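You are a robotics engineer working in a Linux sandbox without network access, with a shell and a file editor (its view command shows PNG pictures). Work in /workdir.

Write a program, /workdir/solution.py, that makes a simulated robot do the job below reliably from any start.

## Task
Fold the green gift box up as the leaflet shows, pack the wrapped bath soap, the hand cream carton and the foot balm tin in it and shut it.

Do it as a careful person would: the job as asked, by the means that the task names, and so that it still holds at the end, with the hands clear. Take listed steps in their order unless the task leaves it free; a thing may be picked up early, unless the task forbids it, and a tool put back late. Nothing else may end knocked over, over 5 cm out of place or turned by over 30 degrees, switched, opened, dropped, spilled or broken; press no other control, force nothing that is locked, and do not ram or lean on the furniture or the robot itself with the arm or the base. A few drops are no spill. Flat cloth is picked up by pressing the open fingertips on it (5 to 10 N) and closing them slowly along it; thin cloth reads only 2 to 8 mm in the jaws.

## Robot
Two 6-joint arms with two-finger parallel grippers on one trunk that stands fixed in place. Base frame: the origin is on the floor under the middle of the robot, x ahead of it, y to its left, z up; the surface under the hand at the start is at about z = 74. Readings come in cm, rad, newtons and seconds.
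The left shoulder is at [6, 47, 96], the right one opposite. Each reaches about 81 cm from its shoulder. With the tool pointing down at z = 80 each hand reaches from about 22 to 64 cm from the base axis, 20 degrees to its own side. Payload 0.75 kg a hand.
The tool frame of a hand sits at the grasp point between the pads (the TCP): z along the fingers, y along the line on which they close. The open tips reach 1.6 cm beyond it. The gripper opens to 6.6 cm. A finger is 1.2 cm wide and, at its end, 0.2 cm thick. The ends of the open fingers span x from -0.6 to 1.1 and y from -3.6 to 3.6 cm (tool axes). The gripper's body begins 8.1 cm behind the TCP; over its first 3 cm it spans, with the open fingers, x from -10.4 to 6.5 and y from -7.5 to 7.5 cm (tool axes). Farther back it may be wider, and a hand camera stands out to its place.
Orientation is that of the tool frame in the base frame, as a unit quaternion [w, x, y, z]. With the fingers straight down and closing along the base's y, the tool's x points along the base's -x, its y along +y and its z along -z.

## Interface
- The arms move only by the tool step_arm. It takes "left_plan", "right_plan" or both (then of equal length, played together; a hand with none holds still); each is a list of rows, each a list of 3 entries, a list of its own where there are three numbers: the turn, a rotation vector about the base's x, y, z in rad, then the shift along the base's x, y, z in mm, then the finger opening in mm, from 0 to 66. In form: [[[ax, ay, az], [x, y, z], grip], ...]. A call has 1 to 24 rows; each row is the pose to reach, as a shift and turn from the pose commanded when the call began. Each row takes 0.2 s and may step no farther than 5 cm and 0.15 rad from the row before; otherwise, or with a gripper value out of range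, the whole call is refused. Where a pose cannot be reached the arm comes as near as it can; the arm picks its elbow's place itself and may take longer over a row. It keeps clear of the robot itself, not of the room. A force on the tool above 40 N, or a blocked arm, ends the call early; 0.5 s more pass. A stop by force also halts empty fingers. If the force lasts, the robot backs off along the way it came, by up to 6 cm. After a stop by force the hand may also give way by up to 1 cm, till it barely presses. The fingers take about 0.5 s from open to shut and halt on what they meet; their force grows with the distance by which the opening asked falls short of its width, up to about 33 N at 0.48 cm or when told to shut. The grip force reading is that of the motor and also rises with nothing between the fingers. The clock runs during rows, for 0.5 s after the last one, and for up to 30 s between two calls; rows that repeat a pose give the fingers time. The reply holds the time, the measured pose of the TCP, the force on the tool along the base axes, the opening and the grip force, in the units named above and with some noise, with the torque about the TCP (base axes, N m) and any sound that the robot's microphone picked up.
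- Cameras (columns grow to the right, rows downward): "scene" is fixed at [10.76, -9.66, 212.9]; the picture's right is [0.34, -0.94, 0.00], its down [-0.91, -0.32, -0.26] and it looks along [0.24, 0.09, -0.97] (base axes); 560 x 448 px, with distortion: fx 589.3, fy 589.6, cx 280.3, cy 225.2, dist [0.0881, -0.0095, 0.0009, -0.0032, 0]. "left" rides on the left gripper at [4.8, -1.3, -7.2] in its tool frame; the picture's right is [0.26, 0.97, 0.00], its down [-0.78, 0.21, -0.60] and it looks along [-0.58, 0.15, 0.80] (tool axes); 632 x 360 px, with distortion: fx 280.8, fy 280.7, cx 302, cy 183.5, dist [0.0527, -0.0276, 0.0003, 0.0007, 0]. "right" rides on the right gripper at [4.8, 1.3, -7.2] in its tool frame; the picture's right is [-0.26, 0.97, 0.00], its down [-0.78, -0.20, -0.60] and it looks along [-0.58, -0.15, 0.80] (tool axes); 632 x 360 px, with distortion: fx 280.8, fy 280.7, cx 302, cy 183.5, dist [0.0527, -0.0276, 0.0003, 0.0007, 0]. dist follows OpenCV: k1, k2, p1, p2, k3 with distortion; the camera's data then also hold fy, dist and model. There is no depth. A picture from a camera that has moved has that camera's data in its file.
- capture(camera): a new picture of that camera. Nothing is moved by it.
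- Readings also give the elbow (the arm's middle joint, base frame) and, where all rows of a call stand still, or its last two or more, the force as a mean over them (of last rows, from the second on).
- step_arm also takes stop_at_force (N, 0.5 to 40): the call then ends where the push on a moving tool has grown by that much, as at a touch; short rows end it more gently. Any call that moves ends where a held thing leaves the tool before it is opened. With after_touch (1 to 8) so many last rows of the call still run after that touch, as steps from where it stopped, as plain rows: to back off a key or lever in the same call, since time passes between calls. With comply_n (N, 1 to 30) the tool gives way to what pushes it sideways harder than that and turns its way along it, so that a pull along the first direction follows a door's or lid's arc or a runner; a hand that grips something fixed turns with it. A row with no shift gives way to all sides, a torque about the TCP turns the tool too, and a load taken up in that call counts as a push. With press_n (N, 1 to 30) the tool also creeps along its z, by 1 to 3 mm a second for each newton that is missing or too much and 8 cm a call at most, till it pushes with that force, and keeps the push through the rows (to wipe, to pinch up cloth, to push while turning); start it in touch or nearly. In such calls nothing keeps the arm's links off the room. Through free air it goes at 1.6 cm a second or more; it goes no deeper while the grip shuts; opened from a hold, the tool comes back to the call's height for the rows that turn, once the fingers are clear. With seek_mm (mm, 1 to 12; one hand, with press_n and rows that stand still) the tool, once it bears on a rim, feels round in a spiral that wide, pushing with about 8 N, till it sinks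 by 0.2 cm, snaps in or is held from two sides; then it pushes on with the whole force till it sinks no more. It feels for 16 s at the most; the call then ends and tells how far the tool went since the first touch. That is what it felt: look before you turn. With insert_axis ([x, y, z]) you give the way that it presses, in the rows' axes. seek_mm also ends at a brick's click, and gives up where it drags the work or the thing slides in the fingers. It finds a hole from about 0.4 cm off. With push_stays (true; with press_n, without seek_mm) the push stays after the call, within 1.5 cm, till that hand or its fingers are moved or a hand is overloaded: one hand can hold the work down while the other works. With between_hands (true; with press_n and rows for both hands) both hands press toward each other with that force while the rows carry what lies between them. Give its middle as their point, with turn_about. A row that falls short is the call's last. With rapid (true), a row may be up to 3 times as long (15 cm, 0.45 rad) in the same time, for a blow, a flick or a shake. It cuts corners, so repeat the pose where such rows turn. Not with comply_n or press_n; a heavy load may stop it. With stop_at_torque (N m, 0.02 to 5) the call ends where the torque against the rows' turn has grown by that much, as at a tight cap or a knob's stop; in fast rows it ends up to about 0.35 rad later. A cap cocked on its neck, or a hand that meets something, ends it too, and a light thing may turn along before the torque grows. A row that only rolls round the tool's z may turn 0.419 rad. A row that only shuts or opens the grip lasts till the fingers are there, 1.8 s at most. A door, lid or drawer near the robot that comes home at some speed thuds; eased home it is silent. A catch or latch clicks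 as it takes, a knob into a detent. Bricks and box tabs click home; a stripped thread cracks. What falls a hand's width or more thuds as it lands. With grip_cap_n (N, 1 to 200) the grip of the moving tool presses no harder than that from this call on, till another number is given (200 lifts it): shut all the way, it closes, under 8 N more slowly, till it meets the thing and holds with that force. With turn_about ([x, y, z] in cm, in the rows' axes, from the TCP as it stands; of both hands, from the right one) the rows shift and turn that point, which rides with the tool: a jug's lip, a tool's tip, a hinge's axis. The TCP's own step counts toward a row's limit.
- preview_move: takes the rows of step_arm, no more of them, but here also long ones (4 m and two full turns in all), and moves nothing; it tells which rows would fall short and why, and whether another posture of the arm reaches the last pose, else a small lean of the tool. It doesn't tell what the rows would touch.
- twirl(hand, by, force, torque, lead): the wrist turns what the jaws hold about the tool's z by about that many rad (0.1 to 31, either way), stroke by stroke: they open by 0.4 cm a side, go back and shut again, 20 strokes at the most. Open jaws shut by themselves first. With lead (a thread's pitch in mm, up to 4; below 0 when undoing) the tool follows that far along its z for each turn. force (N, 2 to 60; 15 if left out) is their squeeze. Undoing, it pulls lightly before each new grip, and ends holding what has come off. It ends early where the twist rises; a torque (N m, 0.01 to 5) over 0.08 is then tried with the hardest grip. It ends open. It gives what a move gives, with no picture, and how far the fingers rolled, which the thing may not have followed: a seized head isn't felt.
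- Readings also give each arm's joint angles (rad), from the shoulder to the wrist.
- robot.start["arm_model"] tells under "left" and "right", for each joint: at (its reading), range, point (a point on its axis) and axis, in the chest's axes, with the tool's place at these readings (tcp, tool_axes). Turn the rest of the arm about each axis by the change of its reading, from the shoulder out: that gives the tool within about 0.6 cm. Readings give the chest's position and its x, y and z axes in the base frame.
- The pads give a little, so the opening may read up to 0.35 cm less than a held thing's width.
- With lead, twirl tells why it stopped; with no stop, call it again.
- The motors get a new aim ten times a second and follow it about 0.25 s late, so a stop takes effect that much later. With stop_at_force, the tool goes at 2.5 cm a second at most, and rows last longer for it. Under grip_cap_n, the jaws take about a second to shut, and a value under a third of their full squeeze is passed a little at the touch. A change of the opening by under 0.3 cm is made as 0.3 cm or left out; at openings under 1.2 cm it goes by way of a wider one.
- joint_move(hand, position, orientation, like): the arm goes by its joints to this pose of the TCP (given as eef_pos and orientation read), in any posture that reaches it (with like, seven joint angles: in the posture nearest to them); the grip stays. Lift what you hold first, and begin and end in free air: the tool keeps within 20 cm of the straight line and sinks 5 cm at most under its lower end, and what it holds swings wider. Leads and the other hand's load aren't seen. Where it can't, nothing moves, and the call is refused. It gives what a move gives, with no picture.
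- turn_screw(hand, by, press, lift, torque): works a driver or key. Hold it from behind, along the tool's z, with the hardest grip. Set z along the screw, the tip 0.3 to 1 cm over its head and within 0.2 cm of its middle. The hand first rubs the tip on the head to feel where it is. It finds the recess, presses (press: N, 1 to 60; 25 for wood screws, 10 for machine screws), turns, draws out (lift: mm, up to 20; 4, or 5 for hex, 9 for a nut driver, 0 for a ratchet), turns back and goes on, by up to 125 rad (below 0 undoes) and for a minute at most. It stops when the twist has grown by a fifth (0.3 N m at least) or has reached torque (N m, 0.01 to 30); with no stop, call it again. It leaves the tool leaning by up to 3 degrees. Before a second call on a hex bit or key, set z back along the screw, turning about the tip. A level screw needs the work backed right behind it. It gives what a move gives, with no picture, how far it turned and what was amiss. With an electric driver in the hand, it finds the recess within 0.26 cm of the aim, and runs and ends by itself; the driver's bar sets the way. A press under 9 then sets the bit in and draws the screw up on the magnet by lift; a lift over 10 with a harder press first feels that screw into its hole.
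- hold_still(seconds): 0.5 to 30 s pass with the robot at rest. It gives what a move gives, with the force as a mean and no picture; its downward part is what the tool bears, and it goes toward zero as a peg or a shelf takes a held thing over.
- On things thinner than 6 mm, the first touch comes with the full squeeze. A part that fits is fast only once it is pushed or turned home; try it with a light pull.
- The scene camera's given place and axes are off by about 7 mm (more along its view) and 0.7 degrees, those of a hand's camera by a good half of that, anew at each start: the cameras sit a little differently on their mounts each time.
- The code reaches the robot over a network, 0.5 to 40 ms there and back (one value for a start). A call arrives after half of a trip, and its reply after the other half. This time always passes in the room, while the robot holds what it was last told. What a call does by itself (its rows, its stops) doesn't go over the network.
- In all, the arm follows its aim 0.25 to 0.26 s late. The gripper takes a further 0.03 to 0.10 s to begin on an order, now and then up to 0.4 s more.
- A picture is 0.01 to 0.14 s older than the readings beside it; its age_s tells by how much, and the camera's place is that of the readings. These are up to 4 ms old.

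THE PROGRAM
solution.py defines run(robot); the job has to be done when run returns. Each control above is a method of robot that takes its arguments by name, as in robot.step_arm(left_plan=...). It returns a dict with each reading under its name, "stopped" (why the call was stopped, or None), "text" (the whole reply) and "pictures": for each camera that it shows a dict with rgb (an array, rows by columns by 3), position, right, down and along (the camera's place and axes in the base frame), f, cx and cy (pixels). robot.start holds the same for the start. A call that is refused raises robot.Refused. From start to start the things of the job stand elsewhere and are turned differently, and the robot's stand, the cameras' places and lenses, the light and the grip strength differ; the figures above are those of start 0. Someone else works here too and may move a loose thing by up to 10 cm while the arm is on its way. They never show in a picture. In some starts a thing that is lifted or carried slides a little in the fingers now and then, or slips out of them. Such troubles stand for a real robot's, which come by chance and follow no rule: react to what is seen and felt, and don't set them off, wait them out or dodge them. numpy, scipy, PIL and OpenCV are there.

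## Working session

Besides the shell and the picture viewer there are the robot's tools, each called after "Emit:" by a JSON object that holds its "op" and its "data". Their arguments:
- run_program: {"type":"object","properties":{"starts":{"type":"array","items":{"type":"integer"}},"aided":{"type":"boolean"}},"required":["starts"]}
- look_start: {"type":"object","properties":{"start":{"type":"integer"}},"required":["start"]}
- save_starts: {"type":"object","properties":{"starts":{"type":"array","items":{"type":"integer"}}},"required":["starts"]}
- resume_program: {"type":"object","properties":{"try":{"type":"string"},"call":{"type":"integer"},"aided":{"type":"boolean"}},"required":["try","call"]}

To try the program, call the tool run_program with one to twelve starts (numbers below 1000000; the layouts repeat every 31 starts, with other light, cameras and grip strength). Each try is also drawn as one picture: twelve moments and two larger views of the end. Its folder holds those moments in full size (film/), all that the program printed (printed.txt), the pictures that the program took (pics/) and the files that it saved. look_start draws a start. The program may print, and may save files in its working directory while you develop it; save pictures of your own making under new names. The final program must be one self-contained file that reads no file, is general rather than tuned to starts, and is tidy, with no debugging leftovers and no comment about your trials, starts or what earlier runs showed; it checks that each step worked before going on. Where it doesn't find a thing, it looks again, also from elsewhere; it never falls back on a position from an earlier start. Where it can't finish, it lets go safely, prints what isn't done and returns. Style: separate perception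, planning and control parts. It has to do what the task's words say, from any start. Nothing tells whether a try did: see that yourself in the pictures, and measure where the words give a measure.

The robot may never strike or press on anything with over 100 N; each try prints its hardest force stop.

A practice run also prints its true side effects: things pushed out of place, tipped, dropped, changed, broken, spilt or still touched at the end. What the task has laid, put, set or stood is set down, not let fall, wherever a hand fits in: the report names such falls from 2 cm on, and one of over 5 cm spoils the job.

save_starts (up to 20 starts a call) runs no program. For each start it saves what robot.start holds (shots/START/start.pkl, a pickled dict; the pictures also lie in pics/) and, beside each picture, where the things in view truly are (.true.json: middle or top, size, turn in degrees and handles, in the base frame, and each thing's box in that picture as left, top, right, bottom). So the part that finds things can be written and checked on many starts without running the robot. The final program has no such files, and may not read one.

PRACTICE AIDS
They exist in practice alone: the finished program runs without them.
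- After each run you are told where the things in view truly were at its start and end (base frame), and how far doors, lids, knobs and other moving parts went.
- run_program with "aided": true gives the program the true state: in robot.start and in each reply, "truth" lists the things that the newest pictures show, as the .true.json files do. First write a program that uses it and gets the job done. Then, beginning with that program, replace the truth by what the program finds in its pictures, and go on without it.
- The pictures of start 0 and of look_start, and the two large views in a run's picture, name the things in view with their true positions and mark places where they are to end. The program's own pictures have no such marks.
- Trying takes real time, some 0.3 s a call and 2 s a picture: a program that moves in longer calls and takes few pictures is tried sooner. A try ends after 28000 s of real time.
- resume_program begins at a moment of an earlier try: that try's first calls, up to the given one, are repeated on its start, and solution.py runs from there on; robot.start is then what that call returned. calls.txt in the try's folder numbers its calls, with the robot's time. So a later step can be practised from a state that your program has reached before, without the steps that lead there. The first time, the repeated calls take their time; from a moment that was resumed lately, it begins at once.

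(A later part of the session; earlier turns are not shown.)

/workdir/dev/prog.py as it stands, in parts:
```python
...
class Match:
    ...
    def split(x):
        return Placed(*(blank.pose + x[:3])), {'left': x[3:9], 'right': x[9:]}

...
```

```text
truly, at the start (base frame, cm): green gift box middle [43.5, 16.5, 74.1], turned 0.0 degrees; wrapped bath soap middle [48.9, -17.0, 75.1], turned -152.0 degrees; green gift box inside top [43.5, 16.7, 74.3], turned 0.0 degrees; hand cream carton middle [35.0, -32.4, 75.1], turned 73.0 degrees; foot balm tin middle [38.2, -21.6, 75.1], turned 2.0 degrees; green gift box left front ear middle [31.2, 5.3, 74.1], turned to -0.0 degrees (shut 90.0, open 0.0); green gift box front wall middle [43.5, 5.2, 74.1], turned to -0.0 degrees (shut 90.0, open 0.0); green gift box left side middle [31.2, 16.6, 74.1], turned to 0.0 degrees (shut 90.0, open 0.0); green gift box wall top middle [43.4, 2.2, 74.1], turned to -0.0 degrees (shut 90.0, open 0.0); green gift box inner wall middle [43.4, -0.8, 74.1], turned to -0.0 degrees (shut 90.0, open 0.0); green gift box left back ear middle [31.3, 27.9, 74.1], turned to 0.0 degrees (shut 90.0, open 0.0); green gift box right front ear middle [55.8, 5.1, 74.1], turned to -0.0 degrees (shut 90.0, open 0.0); green gift box back wall middle [43.6, 27.8, 74.1], turned to -0.0 degrees (shut 90.0, open 0.0); green gift box right side middle [55.9, 16.4, 74.1], turned to 0.0 degrees (shut 90.0, open 0.0); green gift box right back ear middle [55.9, 27.7, 74.1], turned to 0.0 degrees (shut 90.0, open 0.0); green gift box left lid wing middle [32.5, 39.1, 74.1], turned to 0.0 degrees (shut 90.0, open 0.0)
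truly, at the end (base frame, cm): green gift box middle [36.6, 1.6, 74.1], turned -12.0 degrees; wrapped bath soap middle [38.5, -1.6, 75.4], turned 78.0 degrees; foot balm tin middle [39.1, 5.3, 75.4], turned 152.0 degrees; green gift box back wall middle [38.4, 10.1, 76.8], turned to 87.6 degrees (shut 90.0, open 0.0); green gift box wall top middle [34.8, -6.6, 79.5], turned to 85.9 degrees (shut 90.0, open 0.0); green gift box front wall middle [34.8, -6.9, 76.8], turned to 89.5 degrees (shut 90.0, open 0.0); green gift box right front ear middle [41.4, -8.0, 76.8], turned to 89.6 degrees (shut 90.0, open 0.0); green gift box inner wall middle [34.9, -6.2, 76.9], turned to 93.3 degrees (shut 90.0, open 0.0); green gift box lid flap middle [35.0, -5.8, 77.1], turned to 86.9 degrees (shut 90.0, open 0.0); green gift box right back ear middle [44.9, 8.3, 76.8], turned to 89.5 degrees (shut 90.0, open 0.0)
truly, parts that move: green gift box left front ear turns from 90 (shut) to 0 (open) degrees: -0 at the start, -27.9 to 159.7 on the way, 89.6 at the end; green gift box front wall turns from 90 (shut) to 0 (open) degrees: -0 at the start, -0.1 to 90.6 on the way, 89.5 at the end; green gift box left side turns from 90 (shut) to 0 (open) degrees: 0 at the start, 0 to 147 on the way, 89.6 at the end; green gift box wall top turns from 90 (shut) to 0 (open) degrees: -0 at the start, -0.1 to 93.1 on the way, 85.9 at the end; green gift box inner wall turns from 90 (shut) to 0 (open) degrees: -0 at the start, -0.1 to 110.9 on the way, 93.3 at the end; green gift box left back ear turns from 90 (shut) to 0 (open) degrees: 0 at the start, -27.9 to 160.1 on the way, 89.5 at the end; green gift box right front ear turns from 90 (shut) to 0 (open) degrees: -0 at the start,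 -19.7 to 159.4 on the way, 89.6 at the end; green gift box back wall turns from 90 (shut) to 0 (open) degrees: -0 at the start, -1.3 to 90.6 on the way, 87.6 at the end
The box is folded, packed and shut.

start 430: the program ran to its end; ended at 1252 s after 682 calls; force stops 1, the hardest at 46 N; side effects: none; picture: runs/149_start430/film.png
truly, at the start (base frame, cm): green gift box middle [43.5, 11.9, 74.1], turned 1.0 degrees; wrapped bath soap middle [28.4, -21.1, 75.1], turned 165.0 degrees; green gift box inside top [43.5, 12.1, 74.3], turned 1.0 degrees; hand cream carton middle [37.5, -13.7, 75.1], turned -174.0 degrees; foot balm tin middle [55.2, -21.1, 75.1], turned -67.0 degrees; green gift box left side middle [31.2, 11.7, 74.1], turned to 0.0 degrees (shut 90.0, open 0.0); green gift box inner wall middle [43.8, -5.4, 74.1], turned to -0.0 degrees (shut 90.0, open 0.0); green gift box wall top middle [43.7, -2.4, 74.1], turned to -0.0 degrees (shut 90.0, open 0.0); green gift box left back ear middle [31.0, 23.0, 74.1], turned to 0.0 degrees (shut 90.0, open 0.0); green gift box left front ear middle [31.4, 0.4, 74.1], turned to -0.0 degrees (shut 90.0, open 0.0); green gift box front wall middle [43.7, 0.6, 74.1], turned to -0.0 degrees (shut 90.0, open 0.0); green gift box back wall middle [43.3, 23.2, 74.1], turned to -0.0 degrees (shut 90.0, open 0.0); green gift box left lid wing middle [31.9, 34.2, 74.1], turned to 0.0 degrees (shut 90.0, open 0.0); green gift box right front ear middle [56.0, 0.8, 74.1], turned to -0.0 degrees (shut 90.0, open 0.0); green gift box right side middle [55.8, 12.1, 74.1], turned to 0.0 degrees (shut 90.0, open 0.0); green gift box lid middle [43.2, 34.0, 74.1], turned to 0.0 degrees (shut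 90.0, open 0.0)
truly, at the end (base frame, cm): green gift box middle [35.3, -0.1, 74.1], turned -5.0 degrees; wrapped bath soap middle [37.7, -3.5, 75.4], turned 85.0 degrees; foot balm tin middle [37.6, 4.8, 75.4], turned -101.0 degrees; green gift box wall top middle [34.5, -8.4, 79.5], turned to 86.9 degrees (shut 90.0, open 0.0); green gift box front wall middle [34.5, -8.8, 76.8], turned to 89.5 degrees (shut 90.0, open 0.0); green gift box inner wall middle [34.5, -8.1, 76.9], turned to 92.3 degrees (shut 90.0, open 0.0); green gift box right front ear middle [41.2, -9.1, 76.8], turned to 89.6 degrees (shut 90.0, open 0.0); green gift box back wall middle [36.1, 8.6, 76.8], turned to 87.9 degrees (shut 90.0, open 0.0); green gift box lid flap middle [34.6, -7.6, 76.6], turned to 85.5 degrees (shut 90.0, open 0.0); green gift box right back ear middle [42.8, 7.5, 76.8], turned to 89.5 degrees (shut 90.0, open 0.0)
truly, parts that move: green gift box left side turns from 90 (shut) to 0 (open) degrees: 0 at the start, 0 to 143.7 on the way, 89.7 at the end; green gift box inner wall turns from 90 (shut) to 0 (open) degrees: -0 at the start, -0.1 to 105.2 on the way, 92.3 at the end; green gift box wall top turns from 90 (shut) to 0 (open) degrees: -0 at the start, -0.1 to 96.7 on the way, 86.9 at the end; green gift box left back ear turns from 90 (shut) to 0 (open) degrees: 0 at the start, -23.4 to 158.4 on the way, 89.5 at the end; green gift box left front ear turns from 90 (shut) to 0 (open) degrees: -0 at the start, -23.4 to 159.4 on the way, 89.6 at the end; green gift box front wall turns from 90 (shut) to 0 (open) degrees: -0 at the start, -0.1 to 91.1 on the way, 89.5 at the end; green gift box back wall turns from 90 (shut) to 0 (open) degrees: -0 at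 the start, -0.9 to 90.5 on the way, 87.9 at the end; green gift box left lid wing turns from 90 (shut) to 0 (open) degrees: 0 at the start, 0 to 159.4 on the way, 88.9 at the end
Trying again: a move was stopped: stopped in row 5 (left hand): the force on the tool passed its limit at 46 N (the readings are from after the stop); the commanded pose is now the measured one.
The box is folded, packed and shut.

start 431: the program ran to its end; ended at 1444 s after 801 calls; force stops 2, the hardest at 40 N; side effects: none; picture: runs/149_start431/film.png
truly, at the start (base frame, cm): green gift box middle [36.4, 15.5, 74.1], turned 23.0 degrees; wrapped bath soap middle [55.0, -27.7, 75.1], turned -53.0 degrees; green gift box inside top [36.3, 15.6, 74.3], turned 23.0 degrees; hand cream carton middle [52.8, -8.7, 75.1], turned 75.0 degrees; foot balm tin middle [37.9, -24.1, 75.1], turned 46.0 degrees; green gift box left front ear middle [29.3, 0.4, 74.1], turned to -0.0 degrees (shut 90.0, open 0.0); green gift box left side middle [25.0, 10.8, 74.1], turned to 0.0 degrees (shut 90.0, open 0.0); green gift box inner wall middle [43.0, -0.4, 74.1], turned to -0.0 degrees (shut 90.0, open 0.0); green gift box wall top middle [41.9, 2.3, 74.1], turned to -0.0 degrees (shut 90.0, open 0.0); green gift box front wall middle [40.7, 5.0, 74.1], turned to -0.0 degrees (shut 90.0, open 0.0); green gift box left back ear middle [20.7, 21.2, 74.1], turned to 0.0 degrees (shut 90.0, open 0.0); green gift box back wall middle [32.0, 26.0, 74.1], turned to -0.0 degrees (shut 90.0, open 0.0); green gift box right side middle [47.8, 20.2, 74.1], turned to 0.0 degrees (shut 90.0, open 0.0); green gift box right front ear middle [52.1, 9.8, 74.1], turned to -0.0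 degrees (shut 90.0, open 0.0); green gift box left lid wing middle [17.4, 31.9, 74.1], turned to 0.0 degrees (shut 90.0, open 0.0); green gift box right back ear middle [43.4, 30.6, 74.1], turned to 0.0 degrees (shut 90.0, open 0.0)
truly, at the end (base frame, cm): green gift box middle [37.8, -2.8, 74.1], turned -11.0 degrees; wrapped bath soap middle [39.7, -5.9, 75.4], turned -101.0 degrees; green gift box wall top middle [36.2, -11.0, 79.5], turned to 87.5 degrees (shut 90.0, open 0.0); green gift box front wall middle [36.1, -11.4, 76.8], turned to 89.5 degrees (shut 90.0, open 0.0); green gift box right front ear middle [42.8, -12.3, 76.8], turned to 89.6 degrees (shut 90.0, open 0.0); green gift box inner wall middle [36.3, -10.7, 76.9], turned to 91.7 degrees (shut 90.0, open 0.0); green gift box lid flap middle [36.3, -10.2, 76.6], turned to 85.6 degrees (shut 90.0, open 0.0); green gift box back wall middle [39.5, 5.7, 76.8], turned to 88.1 degrees (shut 90.0, open 0.0)
truly, parts that move: green gift box left front ear turns from 90 (shut) to 0 (open) degrees: -0 at the start, -40.1 to 160.9 on the way, 89.6 at the end; green gift box left side turns from 90 (shut) to 0 (open) degrees: 0 at the start, 0 to 148.2 on the way, 89.6 at the end; green gift box inner wall turns from 90 (shut) to 0 (open) degrees: -0 at the start, -0.1 to 110.9 on the way, 91.7 at the end; green gift box wall top turns from 90 (shut) to 0 (open) degrees: -0 at the start, -0.1 to 94.2 on the way, 87.5 at the end; green gift box front wall turns from 90 (shut) to 0 (open) degrees: -0 at the start, -0.1 to 90.6 on the way, 89.5 at the end; green gift box left back ear turns from 90 (shut) to 0 (open) degrees: 0 at the start, -40 to 158.1 on the way, 89.5 at the end; green gift box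 back wall turns from 90 (shut) to 0 (open) degrees: -0 at the start, -1.4 to 90.6 on the way, 88.1 at the end; green gift box right side turns from 90 (shut) to 0 (open) degrees: 0 at the start, 0 to 144.6 on the way, 89.6 at the end
Trying again: a move was stopped: stopped in row 10 (left hand): the force on the tool passed its limit at 40 N (the readings are from after the stop); the commanded pose is now the measured one.
Trying again: a move was stopped: stopped in row 3 (left hand): the force on the tool passed its limit at 40 N (the readings are from after the stop); the commanded pose is now the measured one.
The box is folded, packed and shut.
```

```bash
cd /workdir; python3 dev/ends.py 149
```

```text
(no output)
```

View /workdir/tmp/ends.png

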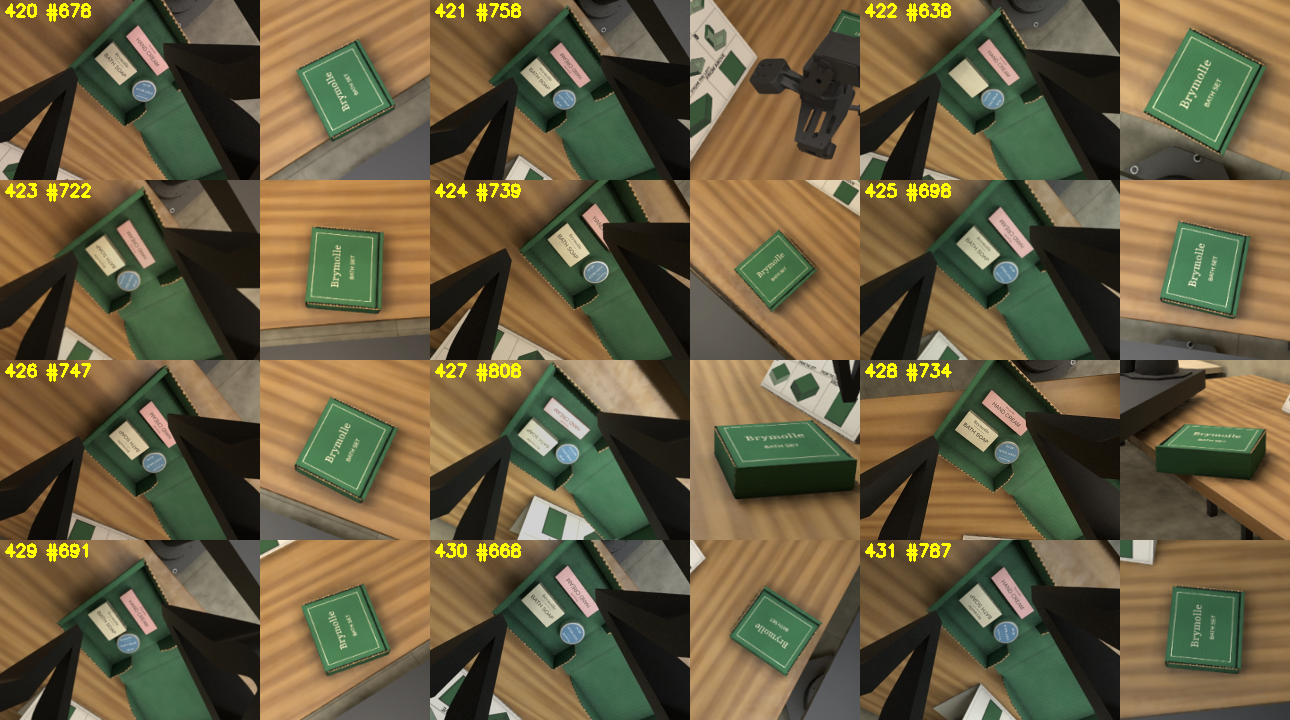

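```bash
cd /workdir; for d in runs/147_* runs/139_*; do echo -n "${d##*start}: "; grep -E "^== (9|13|17) |^#" $d/log.txt | grep -o "wt=[0-9]*" | tr '\n' ' '; grep -c "Trying" $d/log.txt; done; python3 - <<'EOF'
import glob,cv2,numpy as np
num=lambda p:int(p.split('/')[-1].split('_')[0])
P=[p for p in sorted(glob.glob('/workdir/runs/149_start422/pics/*_right.png'),key=num) if 540<num(p)<=640]
print([num(p) for p in P])
ims=[cv2.resize(cv2.imread(p),(420,240)) for p in P[-12:]]
for i,p in zip(ims,P[-12:]): cv2.putText(i,str(num(p)),(4,16),0,0.6,(0,255,255),2)
while len(ims)%3: ims.append(ims[0]*0)
cv2.imwrite('/workdir/tmp/v.png',np.vstack([np.hstack(ims[i:i+3]) for i in range(0,len(ims),3)]))
EOF
```

```text
393: wt=85 wt=85 wt=85 wt=85 1
396: wt=83 wt=82 wt=82 wt=82 1
397: wt=86 wt=86 wt=86 wt=86 2
399: wt=85 wt=84 wt=84 wt=84 0
400: wt=86 wt=86 wt=86 wt=86 1
401: wt=86 wt=86 wt=86 wt=86 1
402: wt=86 wt=86 wt=86 wt=86 0
403: wt=87 wt=86 wt=86 wt=86 0
404: wt=86 wt=86 wt=86 wt=86 0
405: wt=86 wt=86 wt=86 wt=86 2
406: wt=87 wt=86 wt=86 wt=86 0
407: wt=87 wt=87 wt=87 wt=87 0
387: wt=85 wt=85 wt=85 wt=85 1
388: wt=83 wt=82 wt=82 wt=82 1
389: wt=87 wt=86 wt=86 wt=87 6
390: wt=85 wt=85 wt=85 wt=85 2
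391: wt=86 wt=86 wt=86 wt=86 0
392: wt=86 wt=86 wt=86 wt=86 2
393: wt=86 wt=85 wt=85 wt=85 7
394: wt=85 wt=84 wt=84 wt=85 0
395: wt=92 wt=90 wt=90 3
396: wt=88 wt=88 wt=88 1
397: 7
398: wt=86 wt=86 wt=86 wt=86 2
[550, 563, 574, 587, 592, 600, 612, 617, 626, 635, 638]
```

View /workdir/tmp/v.png

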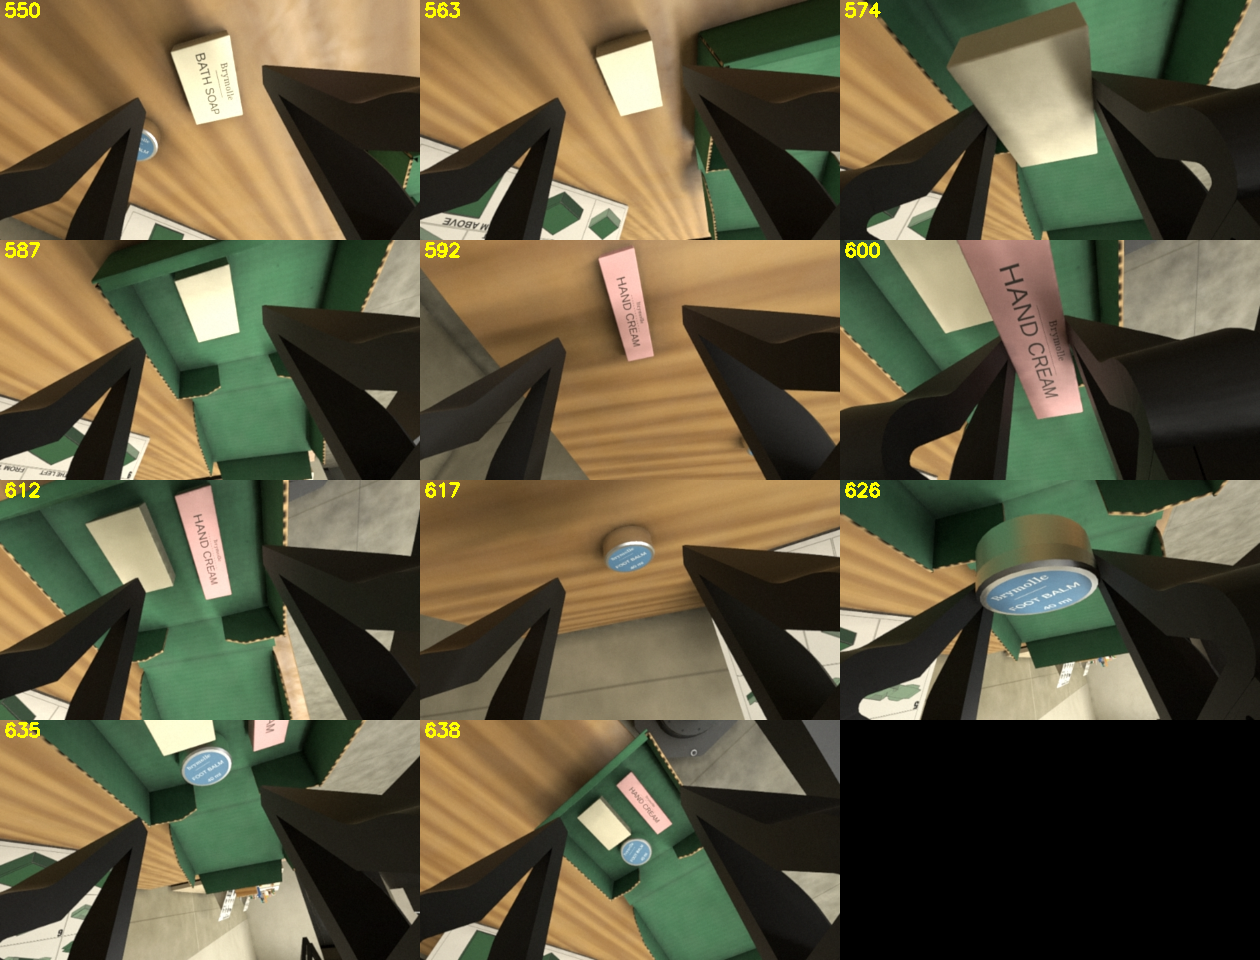

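```bash
cd /workdir && cmp solution.py tmp/solution_148.py && echo same && wc -l solution.py && python3 dev/lint.py; grep -n "open(\|np.load\|pickle\|imread\|imwrite\|truth" solution.py | head
```

```text
same
2408 solution.py
unused def run
```

Emit:
{"op": "run_program", "data": {"starts": [432,433,434,435,436,437,438,439,440,441,442,443]}}

```text
start 432: the program ran to its end; ended at 1221 s after 667 calls; force stops 0; side effects: none; picture: runs/150_start432/film.png
truly, at the start (base frame, cm): green gift box middle [46.4, 20.2, 74.1], turned 4.0 degrees; wrapped bath soap middle [44.7, -11.9, 75.1], turned -54.0 degrees; green gift box inside top [46.4, 20.4, 74.3], turned 4.0 degrees; hand cream carton middle [51.7, -28.1, 75.1], turned -94.0 degrees; foot balm tin middle [35.1, -10.4, 75.1], turned 122.0 degrees; green gift box left front ear middle [34.9, 8.2, 74.1], turned to -0.0 degrees (shut 90.0, open 0.0); green gift box left side middle [34.2, 19.4, 74.1], turned to 0.0 degrees (shut 90.0, open 0.0); green gift box front wall middle [47.2, 8.9, 74.1], turned to -0.0 degrees (shut 90.0, open 0.0); green gift box wall top middle [47.4, 5.9, 74.1], turned to -0.0 degrees (shut 90.0, open 0.0); green gift box inner wall middle [47.6, 3.0, 74.1], turned to -0.0 degrees (shut 90.0, open 0.0); green gift box left back ear middle [33.4, 30.7, 74.1], turned to 0.0 degrees (shut 90.0, open 0.0); green gift box back wall middle [45.7, 31.5, 74.1], turned to -0.0 degrees (shut 90.0, open 0.0); green gift box right front ear middle [59.5, 9.8, 74.1], turned to -0.0 degrees (shut 90.0, open 0.0); green gift box right side middle [58.7, 21.0, 74.1], turned to 0.0 degrees (shut 90.0, open 0.0); green gift box left lid wing middle [33.7, 41.9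, 74.1], turned to 0.0 degrees (shut 90.0, open 0.0); green gift box right back ear middle [58.0, 32.3, 74.1], turned to 0.0 degrees (shut 90.0, open 0.0)
truly, at the end (base frame, cm): green gift box middle [36.8, 0.7, 74.1], turned -8.0 degrees; wrapped bath soap middle [38.9, -2.0, 75.4], turned 81.0 degrees; foot balm tin middle [39.3, 5.8, 75.4], turned 161.0 degrees; green gift box wall top middle [35.6, -7.6, 79.5], turned to 87.7 degrees (shut 90.0, open 0.0); green gift box back wall middle [38.1, 9.4, 76.8], turned to 87.9 degrees (shut 90.0, open 0.0); green gift box front wall middle [35.6, -7.9, 76.8], turned to 89.5 degrees (shut 90.0, open 0.0); green gift box right front ear middle [42.3, -8.5, 76.8], turned to 89.6 degrees (shut 90.0, open 0.0); green gift box inner wall middle [35.7, -7.2, 76.9], turned to 91.5 degrees (shut 90.0, open 0.0); green gift box lid flap middle [35.7, -6.7, 76.6], turned to 85.4 degrees (shut 90.0, open 0.0); green gift box right back ear middle [44.7, 8.0, 76.8], turned to 89.5 degrees (shut 90.0, open 0.0)
truly, parts that move: green gift box left front ear turns from 90 (shut) to 0 (open) degrees: -0 at the start, -16.1 to 159.3 on the way, 89.6 at the end; green gift box left side turns from 90 (shut) to 0 (open) degrees: 0 at the start, 0 to 142.1 on the way, 89.7 at the end; green gift box front wall turns from 90 (shut) to 0 (open) degrees: -0 at the start, -0.1 to 90.5 on the way, 89.5 at the end; green gift box wall top turns from 90 (shut) to 0 (open) degrees: -0 at the start, -0.1 to 97.2 on the way, 87.7 at the end; green gift box inner wall turns from 90 (shut) to 0 (open) degrees: -0 at the start, -0.1 to 111.9 on the way, 91.5 at the end; green gift box left back ear turns from 90 (shut) to 0 (open) degrees: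 0 at the start, -16.1 to 161.1 on the way, 89.5 at the end; green gift box back wall turns from 90 (shut) to 0 (open) degrees: -0 at the start, -1.5 to 90.5 on the way, 87.9 at the end; green gift box right front ear turns from 90 (shut) to 0 (open) degrees: -0 at the start, -24.3 to 157 on the way, 89.6 at the end
The box is folded, packed and shut.

start 433: the program ran to its end; ended at 1384 s after 786 calls; force stops 1, the hardest at 42 N; side effects: none; picture: runs/150_start433/film.png
truly, at the start (base frame, cm): green gift box middle [43.6, 22.2, 74.1], turned 11.0 degrees; wrapped bath soap middle [54.3, -8.6, 75.1], turned -16.0 degrees; green gift box inside top [43.6, 22.3, 74.3], turned 11.0 degrees; hand cream carton middle [28.0, -3.1, 75.1], turned 39.0 degrees; foot balm tin middle [39.9, -8.0, 75.1], turned 4.0 degrees; green gift box left side middle [31.5, 19.9, 74.1], turned to 0.0 degrees (shut 90.0, open 0.0); green gift box left front ear middle [33.6, 8.8, 74.1], turned to -0.0 degrees (shut 90.0, open 0.0); green gift box front wall middle [45.7, 11.0, 74.1], turned to -0.0 degrees (shut 90.0, open 0.0); green gift box wall top middle [46.3, 8.1, 74.1], turned to -0.0 degrees (shut 90.0, open 0.0); green gift box inner wall middle [46.8, 5.2, 74.1], turned to -0.0 degrees (shut 90.0, open 0.0); green gift box left back ear middle [29.4, 30.9, 74.1], turned to 0.0 degrees (shut 90.0, open 0.0); green gift box back wall middle [41.5, 33.3, 74.1], turned to -0.0 degrees (shut 90.0, open 0.0); green gift box right side middle [55.7, 24.5, 74.1], turned to 0.0 degrees (shut 90.0, open 0.0); green gift box right front ear middle [57.8, 13.4, 74.1], turned to -0.0 degrees (shut 90.0, open 0.0); green gift box right back ear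 middle [53.6, 35.5, 74.1], turned to 0.0 degrees (shut 90.0, open 0.0); green gift box lid middle [39.5, 43.9, 74.1], turned to 0.0 degrees (shut 90.0, open 0.0)
truly, at the end (base frame, cm): green gift box middle [34.9, 1.4, 74.1], turned -10.0 degrees; wrapped bath soap middle [36.9, -2.0, 75.4], turned -100.0 degrees; foot balm tin middle [37.6, 6.1, 75.4], turned -32.0 degrees; green gift box back wall middle [36.5, 10.0, 76.8], turned to 87.7 degrees (shut 90.0, open 0.0); green gift box wall top middle [33.4, -6.8, 79.5], turned to 87.1 degrees (shut 90.0, open 0.0); green gift box right front ear middle [40.0, -8.0, 76.8], turned to 89.6 degrees (shut 90.0, open 0.0); green gift box front wall middle [33.3, -7.1, 76.8], turned to 89.5 degrees (shut 90.0, open 0.0); green gift box inner wall middle [33.4, -6.4, 76.9], turned to 92.1 degrees (shut 90.0, open 0.0); green gift box right back ear middle [43.0, 8.4, 76.8], turned to 89.5 degrees (shut 90.0, open 0.0); green gift box lid flap middle [33.5, -6.0, 76.8], turned to 86.1 degrees (shut 90.0, open 0.0)
truly, parts that move: green gift box left side turns from 90 (shut) to 0 (open) degrees: 0 at the start, 0 to 149.6 on the way, 89.6 at the end; green gift box left front ear turns from 90 (shut) to 0 (open) degrees: -0 at the start, -38.2 to 160.7 on the way, 89.6 at the end; green gift box front wall turns from 90 (shut) to 0 (open) degrees: -0 at the start, -0.1 to 90.5 on the way, 89.5 at the end; green gift box wall top turns from 90 (shut) to 0 (open) degrees: -0 at the start, -0.1 to 96 on the way, 87.1 at the end; green gift box inner wall turns from 90 (shut) to 0 (open) degrees: -0 at the start, -0.1 to 109.4 on the way, 92.1 at the end; green gift box left back ear turns from 90 (shut) to 0 (open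) degrees: 0 at the start, -38.2 to 159.1 on the way, 89.5 at the end; green gift box back wall turns from 90 (shut) to 0 (open) degrees: -0 at the start, -1.3 to 90.5 on the way, 87.7 at the end; green gift box right side turns from 90 (shut) to 0 (open) degrees: 0 at the start, 0 to 142.1 on the way, 89.6 at the end
Trying again: a move was stopped: stopped in row 7 (left hand): the force on the tool passed its limit at 42 N (the readings are from after the stop); the commanded pose is now the measured one.
The box is folded, packed and shut.

start 434: the program ran to its end; ended at 1379 s after 778 calls; force stops 3, the hardest at 46 N; side effects: none; picture: runs/150_start434/film.png
truly, at the start (base frame, cm): green gift box middle [40.7, 4.2, 74.1], turned 21.0 degrees; wrapped bath soap middle [64.0, -24.0, 75.1], turned 92.0 degrees; green gift box inside top [40.6, 4.4, 74.3], turned 21.0 degrees; hand cream carton middle [50.7, -21.6, 75.1], turned 21.0 degrees; foot balm tin middle [45.2, -30.0, 75.1], turned -66.0 degrees; green gift box left side middle [29.2, -0.2, 74.1], turned to 0.0 degrees (shut 90.0, open 0.0); green gift box back wall middle [36.6, 14.8, 74.1], turned to -0.0 degrees (shut 90.0, open 0.0); green gift box left back ear middle [25.2, 10.3, 74.1], turned to 0.0 degrees (shut 90.0, open 0.0); green gift box front wall middle [44.8, -6.3, 74.1], turned to -0.0 degrees (shut 90.0, open 0.0); green gift box left front ear middle [33.3, -10.7, 74.1], turned to -0.0 degrees (shut 90.0, open 0.0); green gift box wall top middle [45.8, -9.1, 74.1], turned to -0.0 degrees (shut 90.0, open 0.0); green gift box right side middle [52.2, 8.7, 74.1], turned to 0.0 degrees (shut 90.0, open 0.0); green gift box inner wall middle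 [46.9, -11.9, 74.1], turned to -0.0 degrees (shut 90.0, open 0.0); green gift box right back ear middle [48.1, 19.2, 74.1], turned to 0.0 degrees (shut 90.0, open 0.0); green gift box lid middle [32.7, 24.9, 74.1], turned to -0.0 degrees (shut 90.0, open 0.0); green gift box left lid wing middle [22.1, 21.1, 74.1], turned to 0.0 degrees (shut 90.0, open 0.0)
truly, at the end (base frame, cm): green gift box middle [35.3, 0.4, 74.1], turned -5.0 degrees; wrapped bath soap middle [37.7, -2.2, 75.4], turned 85.0 degrees; foot balm tin middle [37.3, 5.1, 75.4], turned -152.0 degrees; green gift box wall top middle [34.5, -7.9, 79.5], turned to 86.2 degrees (shut 90.0, open 0.0); green gift box back wall middle [36.0, 9.1, 76.8], turned to 87.7 degrees (shut 90.0, open 0.0); green gift box front wall middle [34.5, -8.3, 76.8], turned to 89.5 degrees (shut 90.0, open 0.0); green gift box inner wall middle [34.6, -7.6, 76.9], turned to 93.0 degrees (shut 90.0, open 0.0); green gift box right front ear middle [41.2, -8.5, 76.8], turned to 89.6 degrees (shut 90.0, open 0.0); green gift box lid flap middle [34.6, -7.1, 76.9], turned to 86.4 degrees (shut 90.0, open 0.0); green gift box right back ear middle [42.7, 8.1, 76.8], turned to 89.5 degrees (shut 90.0, open 0.0)
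truly, parts that move: green gift box left side turns from 90 (shut) to 0 (open) degrees: 0 at the start, 0 to 147.9 on the way, 89.6 at the end; green gift box back wall turns from 90 (shut) to 0 (open) degrees: -0 at the start, -0.9 to 90.6 on the way, 87.7 at the end; green gift box left back ear turns from 90 (shut) to 0 (open) degrees: 0 at the start, -30.6 to 159.3 on the way, 89.5 at the end; green gift box front wall turns from 90 (shut) to 0 (open) degrees: -0 at the start, -0.1 to 91.2 on the way, 89.5 at the end; green gift box left front ear turns from 90 (shut) to 0 (open) degrees: -0 at the start, -30.7 to 160.7 on the way, 89.6 at the end; green gift box wall top turns from 90 (shut) to 0 (open) degrees: -0 at the start, -0.1 to 94.4 on the way, 86.2 at the end; green gift box right side turns from 90 (shut) to 0 (open) degrees: 0 at the start, 0 to 144.5 on the way, 89.6 at the end; green gift box inner wall turns from 90 (shut) to 0 (open) degrees: -0 at the start, -0.1 to 110.3 on the way, 93 at the end
Trying again: a pose was out of reach.
Trying again: a move was stopped: stopped in row 5 (left hand): the force on the tool passed its limit at 41 N (the readings are from after the stop); the commanded pose is now the measured one.
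Trying again: a move was stopped: stopped in row 5 (left hand): the force on the tool passed its limit at 46 N (the readings are from after the stop); the commanded pose is now the measured one.
Trying again: a move was stopped: stopped in row 2 (left hand): the force on the tool passed its limit at 40 N (the readings are from after the stop); the commanded pose is now the measured one.
The box is folded, packed and shut.

start 435: the program ran to its end; ended at 1351 s after 746 calls; force stops 3, the hardest at 40 N; side effects: none; picture: runs/150_start435/film.png
truly, at the start (base frame, cm): green gift box middle [38.9, 23.2, 74.1], turned 32.0 degrees; wrapped bath soap middle [62.7, -11.3, 75.1], turned 172.0 degrees; green gift box inside top [38.8, 23.4, 74.3], turned 32.0 degrees; hand cream carton middle [31.5, -20.0, 75.1], turned 122.0 degrees; foot balm tin middle [52.0, -3.4, 75.1], turned 112.0 degrees; green gift box left side middle [28.4, 16.7, 74.1], turned to 0.0 degrees (shut 90.0, open 0.0); green gift box back wall middle [32.9, 32.8, 74.1], turned to -0.0 degrees (shut 90.0, open 0.0); green gift box front wall middle [44.9, 13.6, 74.1], turned to -0.0 degrees (shut 90.0, open 0.0); green gift box left back ear middle [22.5, 26.2, 74.1], turned to 0.0 degrees (shut 90.0, open 0.0); green gift box left front ear middle [34.4, 7.1, 74.1], turned to -0.0 degrees (shut 90.0, open 0.0); green gift box right side middle [49.3, 29.7, 74.1], turned to 0.0 degrees (shut 90.0, open 0.0); green gift box wall top middle [46.5, 11.1, 74.1], turned to -0.0 degrees (shut 90.0, open 0.0); green gift box right back ear middle [43.4, 39.3, 74.1], turned to 0.0 degrees (shut 90.0, open 0.0); green gift box inner wall middle [48.0, 8.6, 74.1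], turned to -0.0 degrees (shut 90.0, open 0.0); green gift box right front ear middle [55.3, 20.2, 74.1], turned to -0.0 degrees (shut 90.0, open 0.0); green gift box lid middle [27.2, 42.0, 74.1], turned to -0.0 degrees (shut 90.0, open 0.0)
truly, at the end (base frame, cm): green gift box middle [36.1, 1.1, 74.1], turned -7.0 degrees; wrapped bath soap middle [38.0, -2.0, 75.4], turned -96.0 degrees; green gift box inside top [36.1, 1.3, 74.3], turned -7.0 degrees; foot balm tin middle [38.7, 5.8, 75.4], turned 112.0 degrees; green gift box back wall middle [37.2, 9.8, 76.8], turned to 88.3 degrees (shut 90.0, open 0.0); green gift box wall top middle [35.0, -7.2, 79.5], turned to 86.0 degrees (shut 90.0, open 0.0); green gift box front wall middle [35.0, -7.5, 76.8], turned to 89.5 degrees (shut 90.0, open 0.0); green gift box right front ear middle [41.7, -8.0, 76.8], turned to 89.6 degrees (shut 90.0, open 0.0); green gift box inner wall middle [35.1, -6.8, 76.9], turned to 93.2 degrees (shut 90.0, open 0.0); green gift box right back ear middle [43.8, 8.5, 76.8], turned to 89.5 degrees (shut 90.0, open 0.0); green gift box lid flap middle [35.1, -6.4, 76.6], turned to 85.8 degrees (shut 90.0, open 0.0)
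truly, parts that move: green gift box left side turns from 90 (shut) to 0 (open) degrees: 0 at the start, 0 to 148.7 on the way, 89.6 at the end; green gift box back wall turns from 90 (shut) to 0 (open) degrees: -0 at the start, -1.2 to 90.6 on the way, 88.3 at the end; green gift box front wall turns from 90 (shut) to 0 (open) degrees: -0 at the start, -0.1 to 90.5 on the way, 89.5 at the end; green gift box left back ear turns from 90 (shut) to 0 (open) degrees: 0 at the start, -17 to 160.1 on the way, 89.5 at the end; green gift box left front ear turns from 90 (shut) to 0 (open) degrees: -0 at the start, -34.7 to 159.6 on the way, 89.6 at the end; green gift box right side turns from 90 (shut) to 0 (open) degrees: 0 at the start, 0 to 148.6 on the way, 89.6 at the end; green gift box wall top turns from 90 (shut) to 0 (open) degrees: -0 at the start, -0.1 to 86.3 on the way, 86 at the end; green gift box right back ear turns from 90 (shut) to 0 (open) degrees: 0 at the start, -36.6 to 159.1 on the way, 89.5 at the end
Trying again: a move was stopped: stopped in row 14 (left hand): the force on the tool passed its limit at 40 N (the readings are from after the stop); the commanded pose is now the measured one.
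Trying again: a move was stopped: stopped in row 14 (left hand): the force on the tool passed its limit at 40 N (the readings are from after the stop); the commanded pose is now the measured one.
Trying again: a move was stopped: stopped in row 6 (left hand): the force on the tool passed its limit at 40 N (the readings are from after the stop); the commanded pose is now the measured one.
The box is folded, packed and shut.

start 436: the program ran to its end; ended at 1476 s after 794 calls; force stops 1, the hardest at 40 N; side effects: none; picture: runs/150_start436/film.png
truly, at the start (base frame, cm): green gift box middle [47.3, 13.9, 74.1], turned -14.0 degrees; wrapped bath soap middle [66.0, -12.6, 75.1], turned -178.0 degrees; green gift box inside top [47.4, 14.0, 74.3], turned -14.0 degrees; hand cream carton middle [42.0, -30.0, 75.1], turned -179.0 degrees; foot balm tin middle [48.8, -15.0, 75.1], turned -153.0 degrees; green gift box left side middle [35.4, 16.9, 74.1], turned to 0.0 degrees (shut 90.0, open 0.0); green gift box left back ear middle [38.2, 27.8, 74.1], turned to 0.0 degrees (shut 90.0, open 0.0); green gift box left front ear middle [32.6, 6.0, 74.1], turned to -0.0 degrees (shut 90.0, open 0.0); green gift box back wall middle [50.1, 24.8, 74.1], turned to -0.0 degrees (shut 90.0, open 0.0); green gift box front wall middle [44.5, 2.9, 74.1], turned to -0.0 degrees (shut 90.0, open 0.0); green gift box wall top middle [43.8, 0.0, 74.1], turned to -0.0 degrees (shut 90.0, open 0.0); green gift box inner wall middle [43.1, -2.9, 74.1], turned to -0.0 degrees (shut 90.0, open 0.0); green gift box left lid wing middle [41.9, 38.4, 74.1], turned to 0.0 degrees (shut 90.0, open 0.0); green gift box right side middle [59.3, 10.8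, 74.1], turned to 0.0 degrees (shut 90.0, open 0.0); green gift box lid middle [52.8, 35.3, 74.1], turned to 0.0 degrees (shut 90.0, open 0.0); green gift box right back ear middle [62.0, 21.7, 74.1], turned to 0.0 degrees (shut 90.0, open 0.0)
truly, at the end (base frame, cm): green gift box middle [33.5, 0.9, 74.1], turned -6.0 degrees; wrapped bath soap middle [35.7, -2.0, 75.4], turned 85.0 degrees; foot balm tin middle [35.6, 5.5, 75.4], turned -136.0 degrees; green gift box back wall middle [34.4, 9.7, 76.8], turned to 87.6 degrees (shut 90.0, open 0.0); green gift box wall top middle [32.7, -7.4, 79.5], turned to 85.3 degrees (shut 90.0, open 0.0); green gift box front wall middle [32.7, -7.7, 76.8], turned to 89.5 degrees (shut 90.0, open 0.0); green gift box right back ear middle [41.0, 8.6, 76.8], turned to 89.5 degrees (shut 90.0, open 0.0); green gift box right front ear middle [39.4, -8.0, 76.8], turned to 89.6 degrees (shut 90.0, open 0.0); green gift box inner wall middle [32.7, -7.0, 76.9], turned to 93.9 degrees (shut 90.0, open 0.0); green gift box lid flap middle [32.8, -6.5, 77.3], turned to 87.4 degrees (shut 90.0, open 0.0)
truly, parts that move: green gift box left side turns from 90 (shut) to 0 (open) degrees: 0 at the start, 0 to 140.9 on the way, 89.6 at the end; green gift box left back ear turns from 90 (shut) to 0 (open) degrees: 0 at the start, -11.9 to 160.3 on the way, 90 at the end; green gift box left front ear turns from 90 (shut) to 0 (open) degrees: -0 at the start, -12 to 161.5 on the way, 89.6 at the end; green gift box back wall turns from 90 (shut) to 0 (open) degrees: -0 at the start, -0.9 to 90.5 on the way, 87.6 at the end; green gift box front wall turns from 90 (shut) to 0 (open) degrees: -0 at the start, -0.1 to 90.5 on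 the way, 89.5 at the end; green gift box wall top turns from 90 (shut) to 0 (open) degrees: -0 at the start, -0.1 to 97.2 on the way, 85.3 at the end; green gift box inner wall turns from 90 (shut) to 0 (open) degrees: -0 at the start, -0.1 to 114 on the way, 93.9 at the end; green gift box left lid wing turns from 90 (shut) to 0 (open) degrees: 0 at the start, 0 to 157.1 on the way, 88.1 at the end
Trying again: a move was stopped: stopped in row 11 (left hand): the force on the tool passed its limit at 40 N (the readings are from after the stop); the commanded pose is now the measured one.
Trying again: a pose was out of reach.
The box is folded, packed and shut.

start 437: the program ran to its end; ended at 1235 s after 694 calls; force stops 0; side effects: none; picture: runs/150_start437/film.png
truly, at the start (base frame, cm): green gift box middle [50.2, 25.0, 74.1], turned 18.0 degrees; wrapped bath soap middle [47.2, -24.5, 75.1], turned -108.0 degrees; green gift box inside top [50.1, 25.1, 74.3], turned 18.0 degrees; hand cream carton middle [37.0, -9.6, 75.1], turned -70.0 degrees; foot balm tin middle [55.0, -13.0, 75.1], turned 26.0 degrees; green gift box left side middle [38.5, 21.2, 74.1], turned to 0.0 degrees (shut 90.0, open 0.0); green gift box left front ear middle [42.0, 10.5, 74.1], turned to -0.0 degrees (shut 90.0, open 0.0); green gift box left back ear middle [35.0, 31.9, 74.1], turned to 0.0 degrees (shut 90.0, open 0.0); green gift box front wall middle [53.7, 14.2, 74.1], turned to -0.0 degrees (shut 90.0, open 0.0); green gift box wall top middle [54.6, 11.4, 74.1], turned to -0.0 degrees (shut 90.0, open 0.0); green gift box inner wall middle [55.5, 8.6, 74.1], turned to -0.0 degrees (shut 90.0, open 0.0); green gift box back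 wall middle [46.7, 35.7, 74.1], turned to -0.0 degrees (shut 90.0, open 0.0); green gift box left lid wing middle [32.5, 42.9, 74.1], turned to 0.0 degrees (shut 90.0, open 0.0); green gift box lid middle [43.3, 46.0, 74.1], turned to 0.0 degrees (shut 90.0, open 0.0)
truly, at the end (base frame, cm): green gift box middle [36.9, 0.2, 74.1], turned -10.0 degrees; wrapped bath soap middle [38.8, -2.9, 75.4], turned -100.0 degrees; green gift box wall top middle [35.5, -8.0, 79.5], turned to 86.8 degrees (shut 90.0, open 0.0); green gift box front wall middle [35.4, -8.3, 76.8], turned to 89.5 degrees (shut 90.0, open 0.0); green gift box back wall middle [38.3, 8.8, 76.8], turned to 88.2 degrees (shut 90.0, open 0.0); green gift box right front ear middle [42.1, -9.1, 76.8], turned to 89.6 degrees (shut 90.0, open 0.0); green gift box inner wall middle [35.6, -7.6, 76.9], turned to 92.4 degrees (shut 90.0, open 0.0); green gift box lid flap middle [35.6, -7.2, 76.6], turned to 85.8 degrees (shut 90.0, open 0.0)
truly, parts that move: green gift box left side turns from 90 (shut) to 0 (open) degrees: 0 at the start, 0 to 150.5 on the way, 89.6 at the end; green gift box left front ear turns from 90 (shut) to 0 (open) degrees: -0 at the start, -41.4 to 160.1 on the way, 89.6 at the end; green gift box left back ear turns from 90 (shut) to 0 (open) degrees: 0 at the start, -41.4 to 162.1 on the way, 89.5 at the end; green gift box front wall turns from 90 (shut) to 0 (open) degrees: -0 at the start, -0.1 to 90.5 on the way, 89.5 at the end; green gift box wall top turns from 90 (shut) to 0 (open) degrees: -0 at the start, -0.2 to 86.9 on the way, 86.8 at the end; green gift box inner wall turns from 90 (shut) to 0 (open) degrees: -0 at the start, -0.1 to 109.4 on the way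, 92.4 at the end; green gift box back wall turns from 90 (shut) to 0 (open) degrees: -0 at the start, -1.1 to 90.6 on the way, 88.2 at the end; green gift box left lid wing turns from 90 (shut) to 0 (open) degrees: 0 at the start, 0 to 159.4 on the way, 89.6 at the end
The box is folded, packed and shut.

start 438: the program ran to its end; ended at 1258 s after 670 calls; force stops 1, the hardest at 40 N; side effects: none; picture: runs/150_start438/film.png
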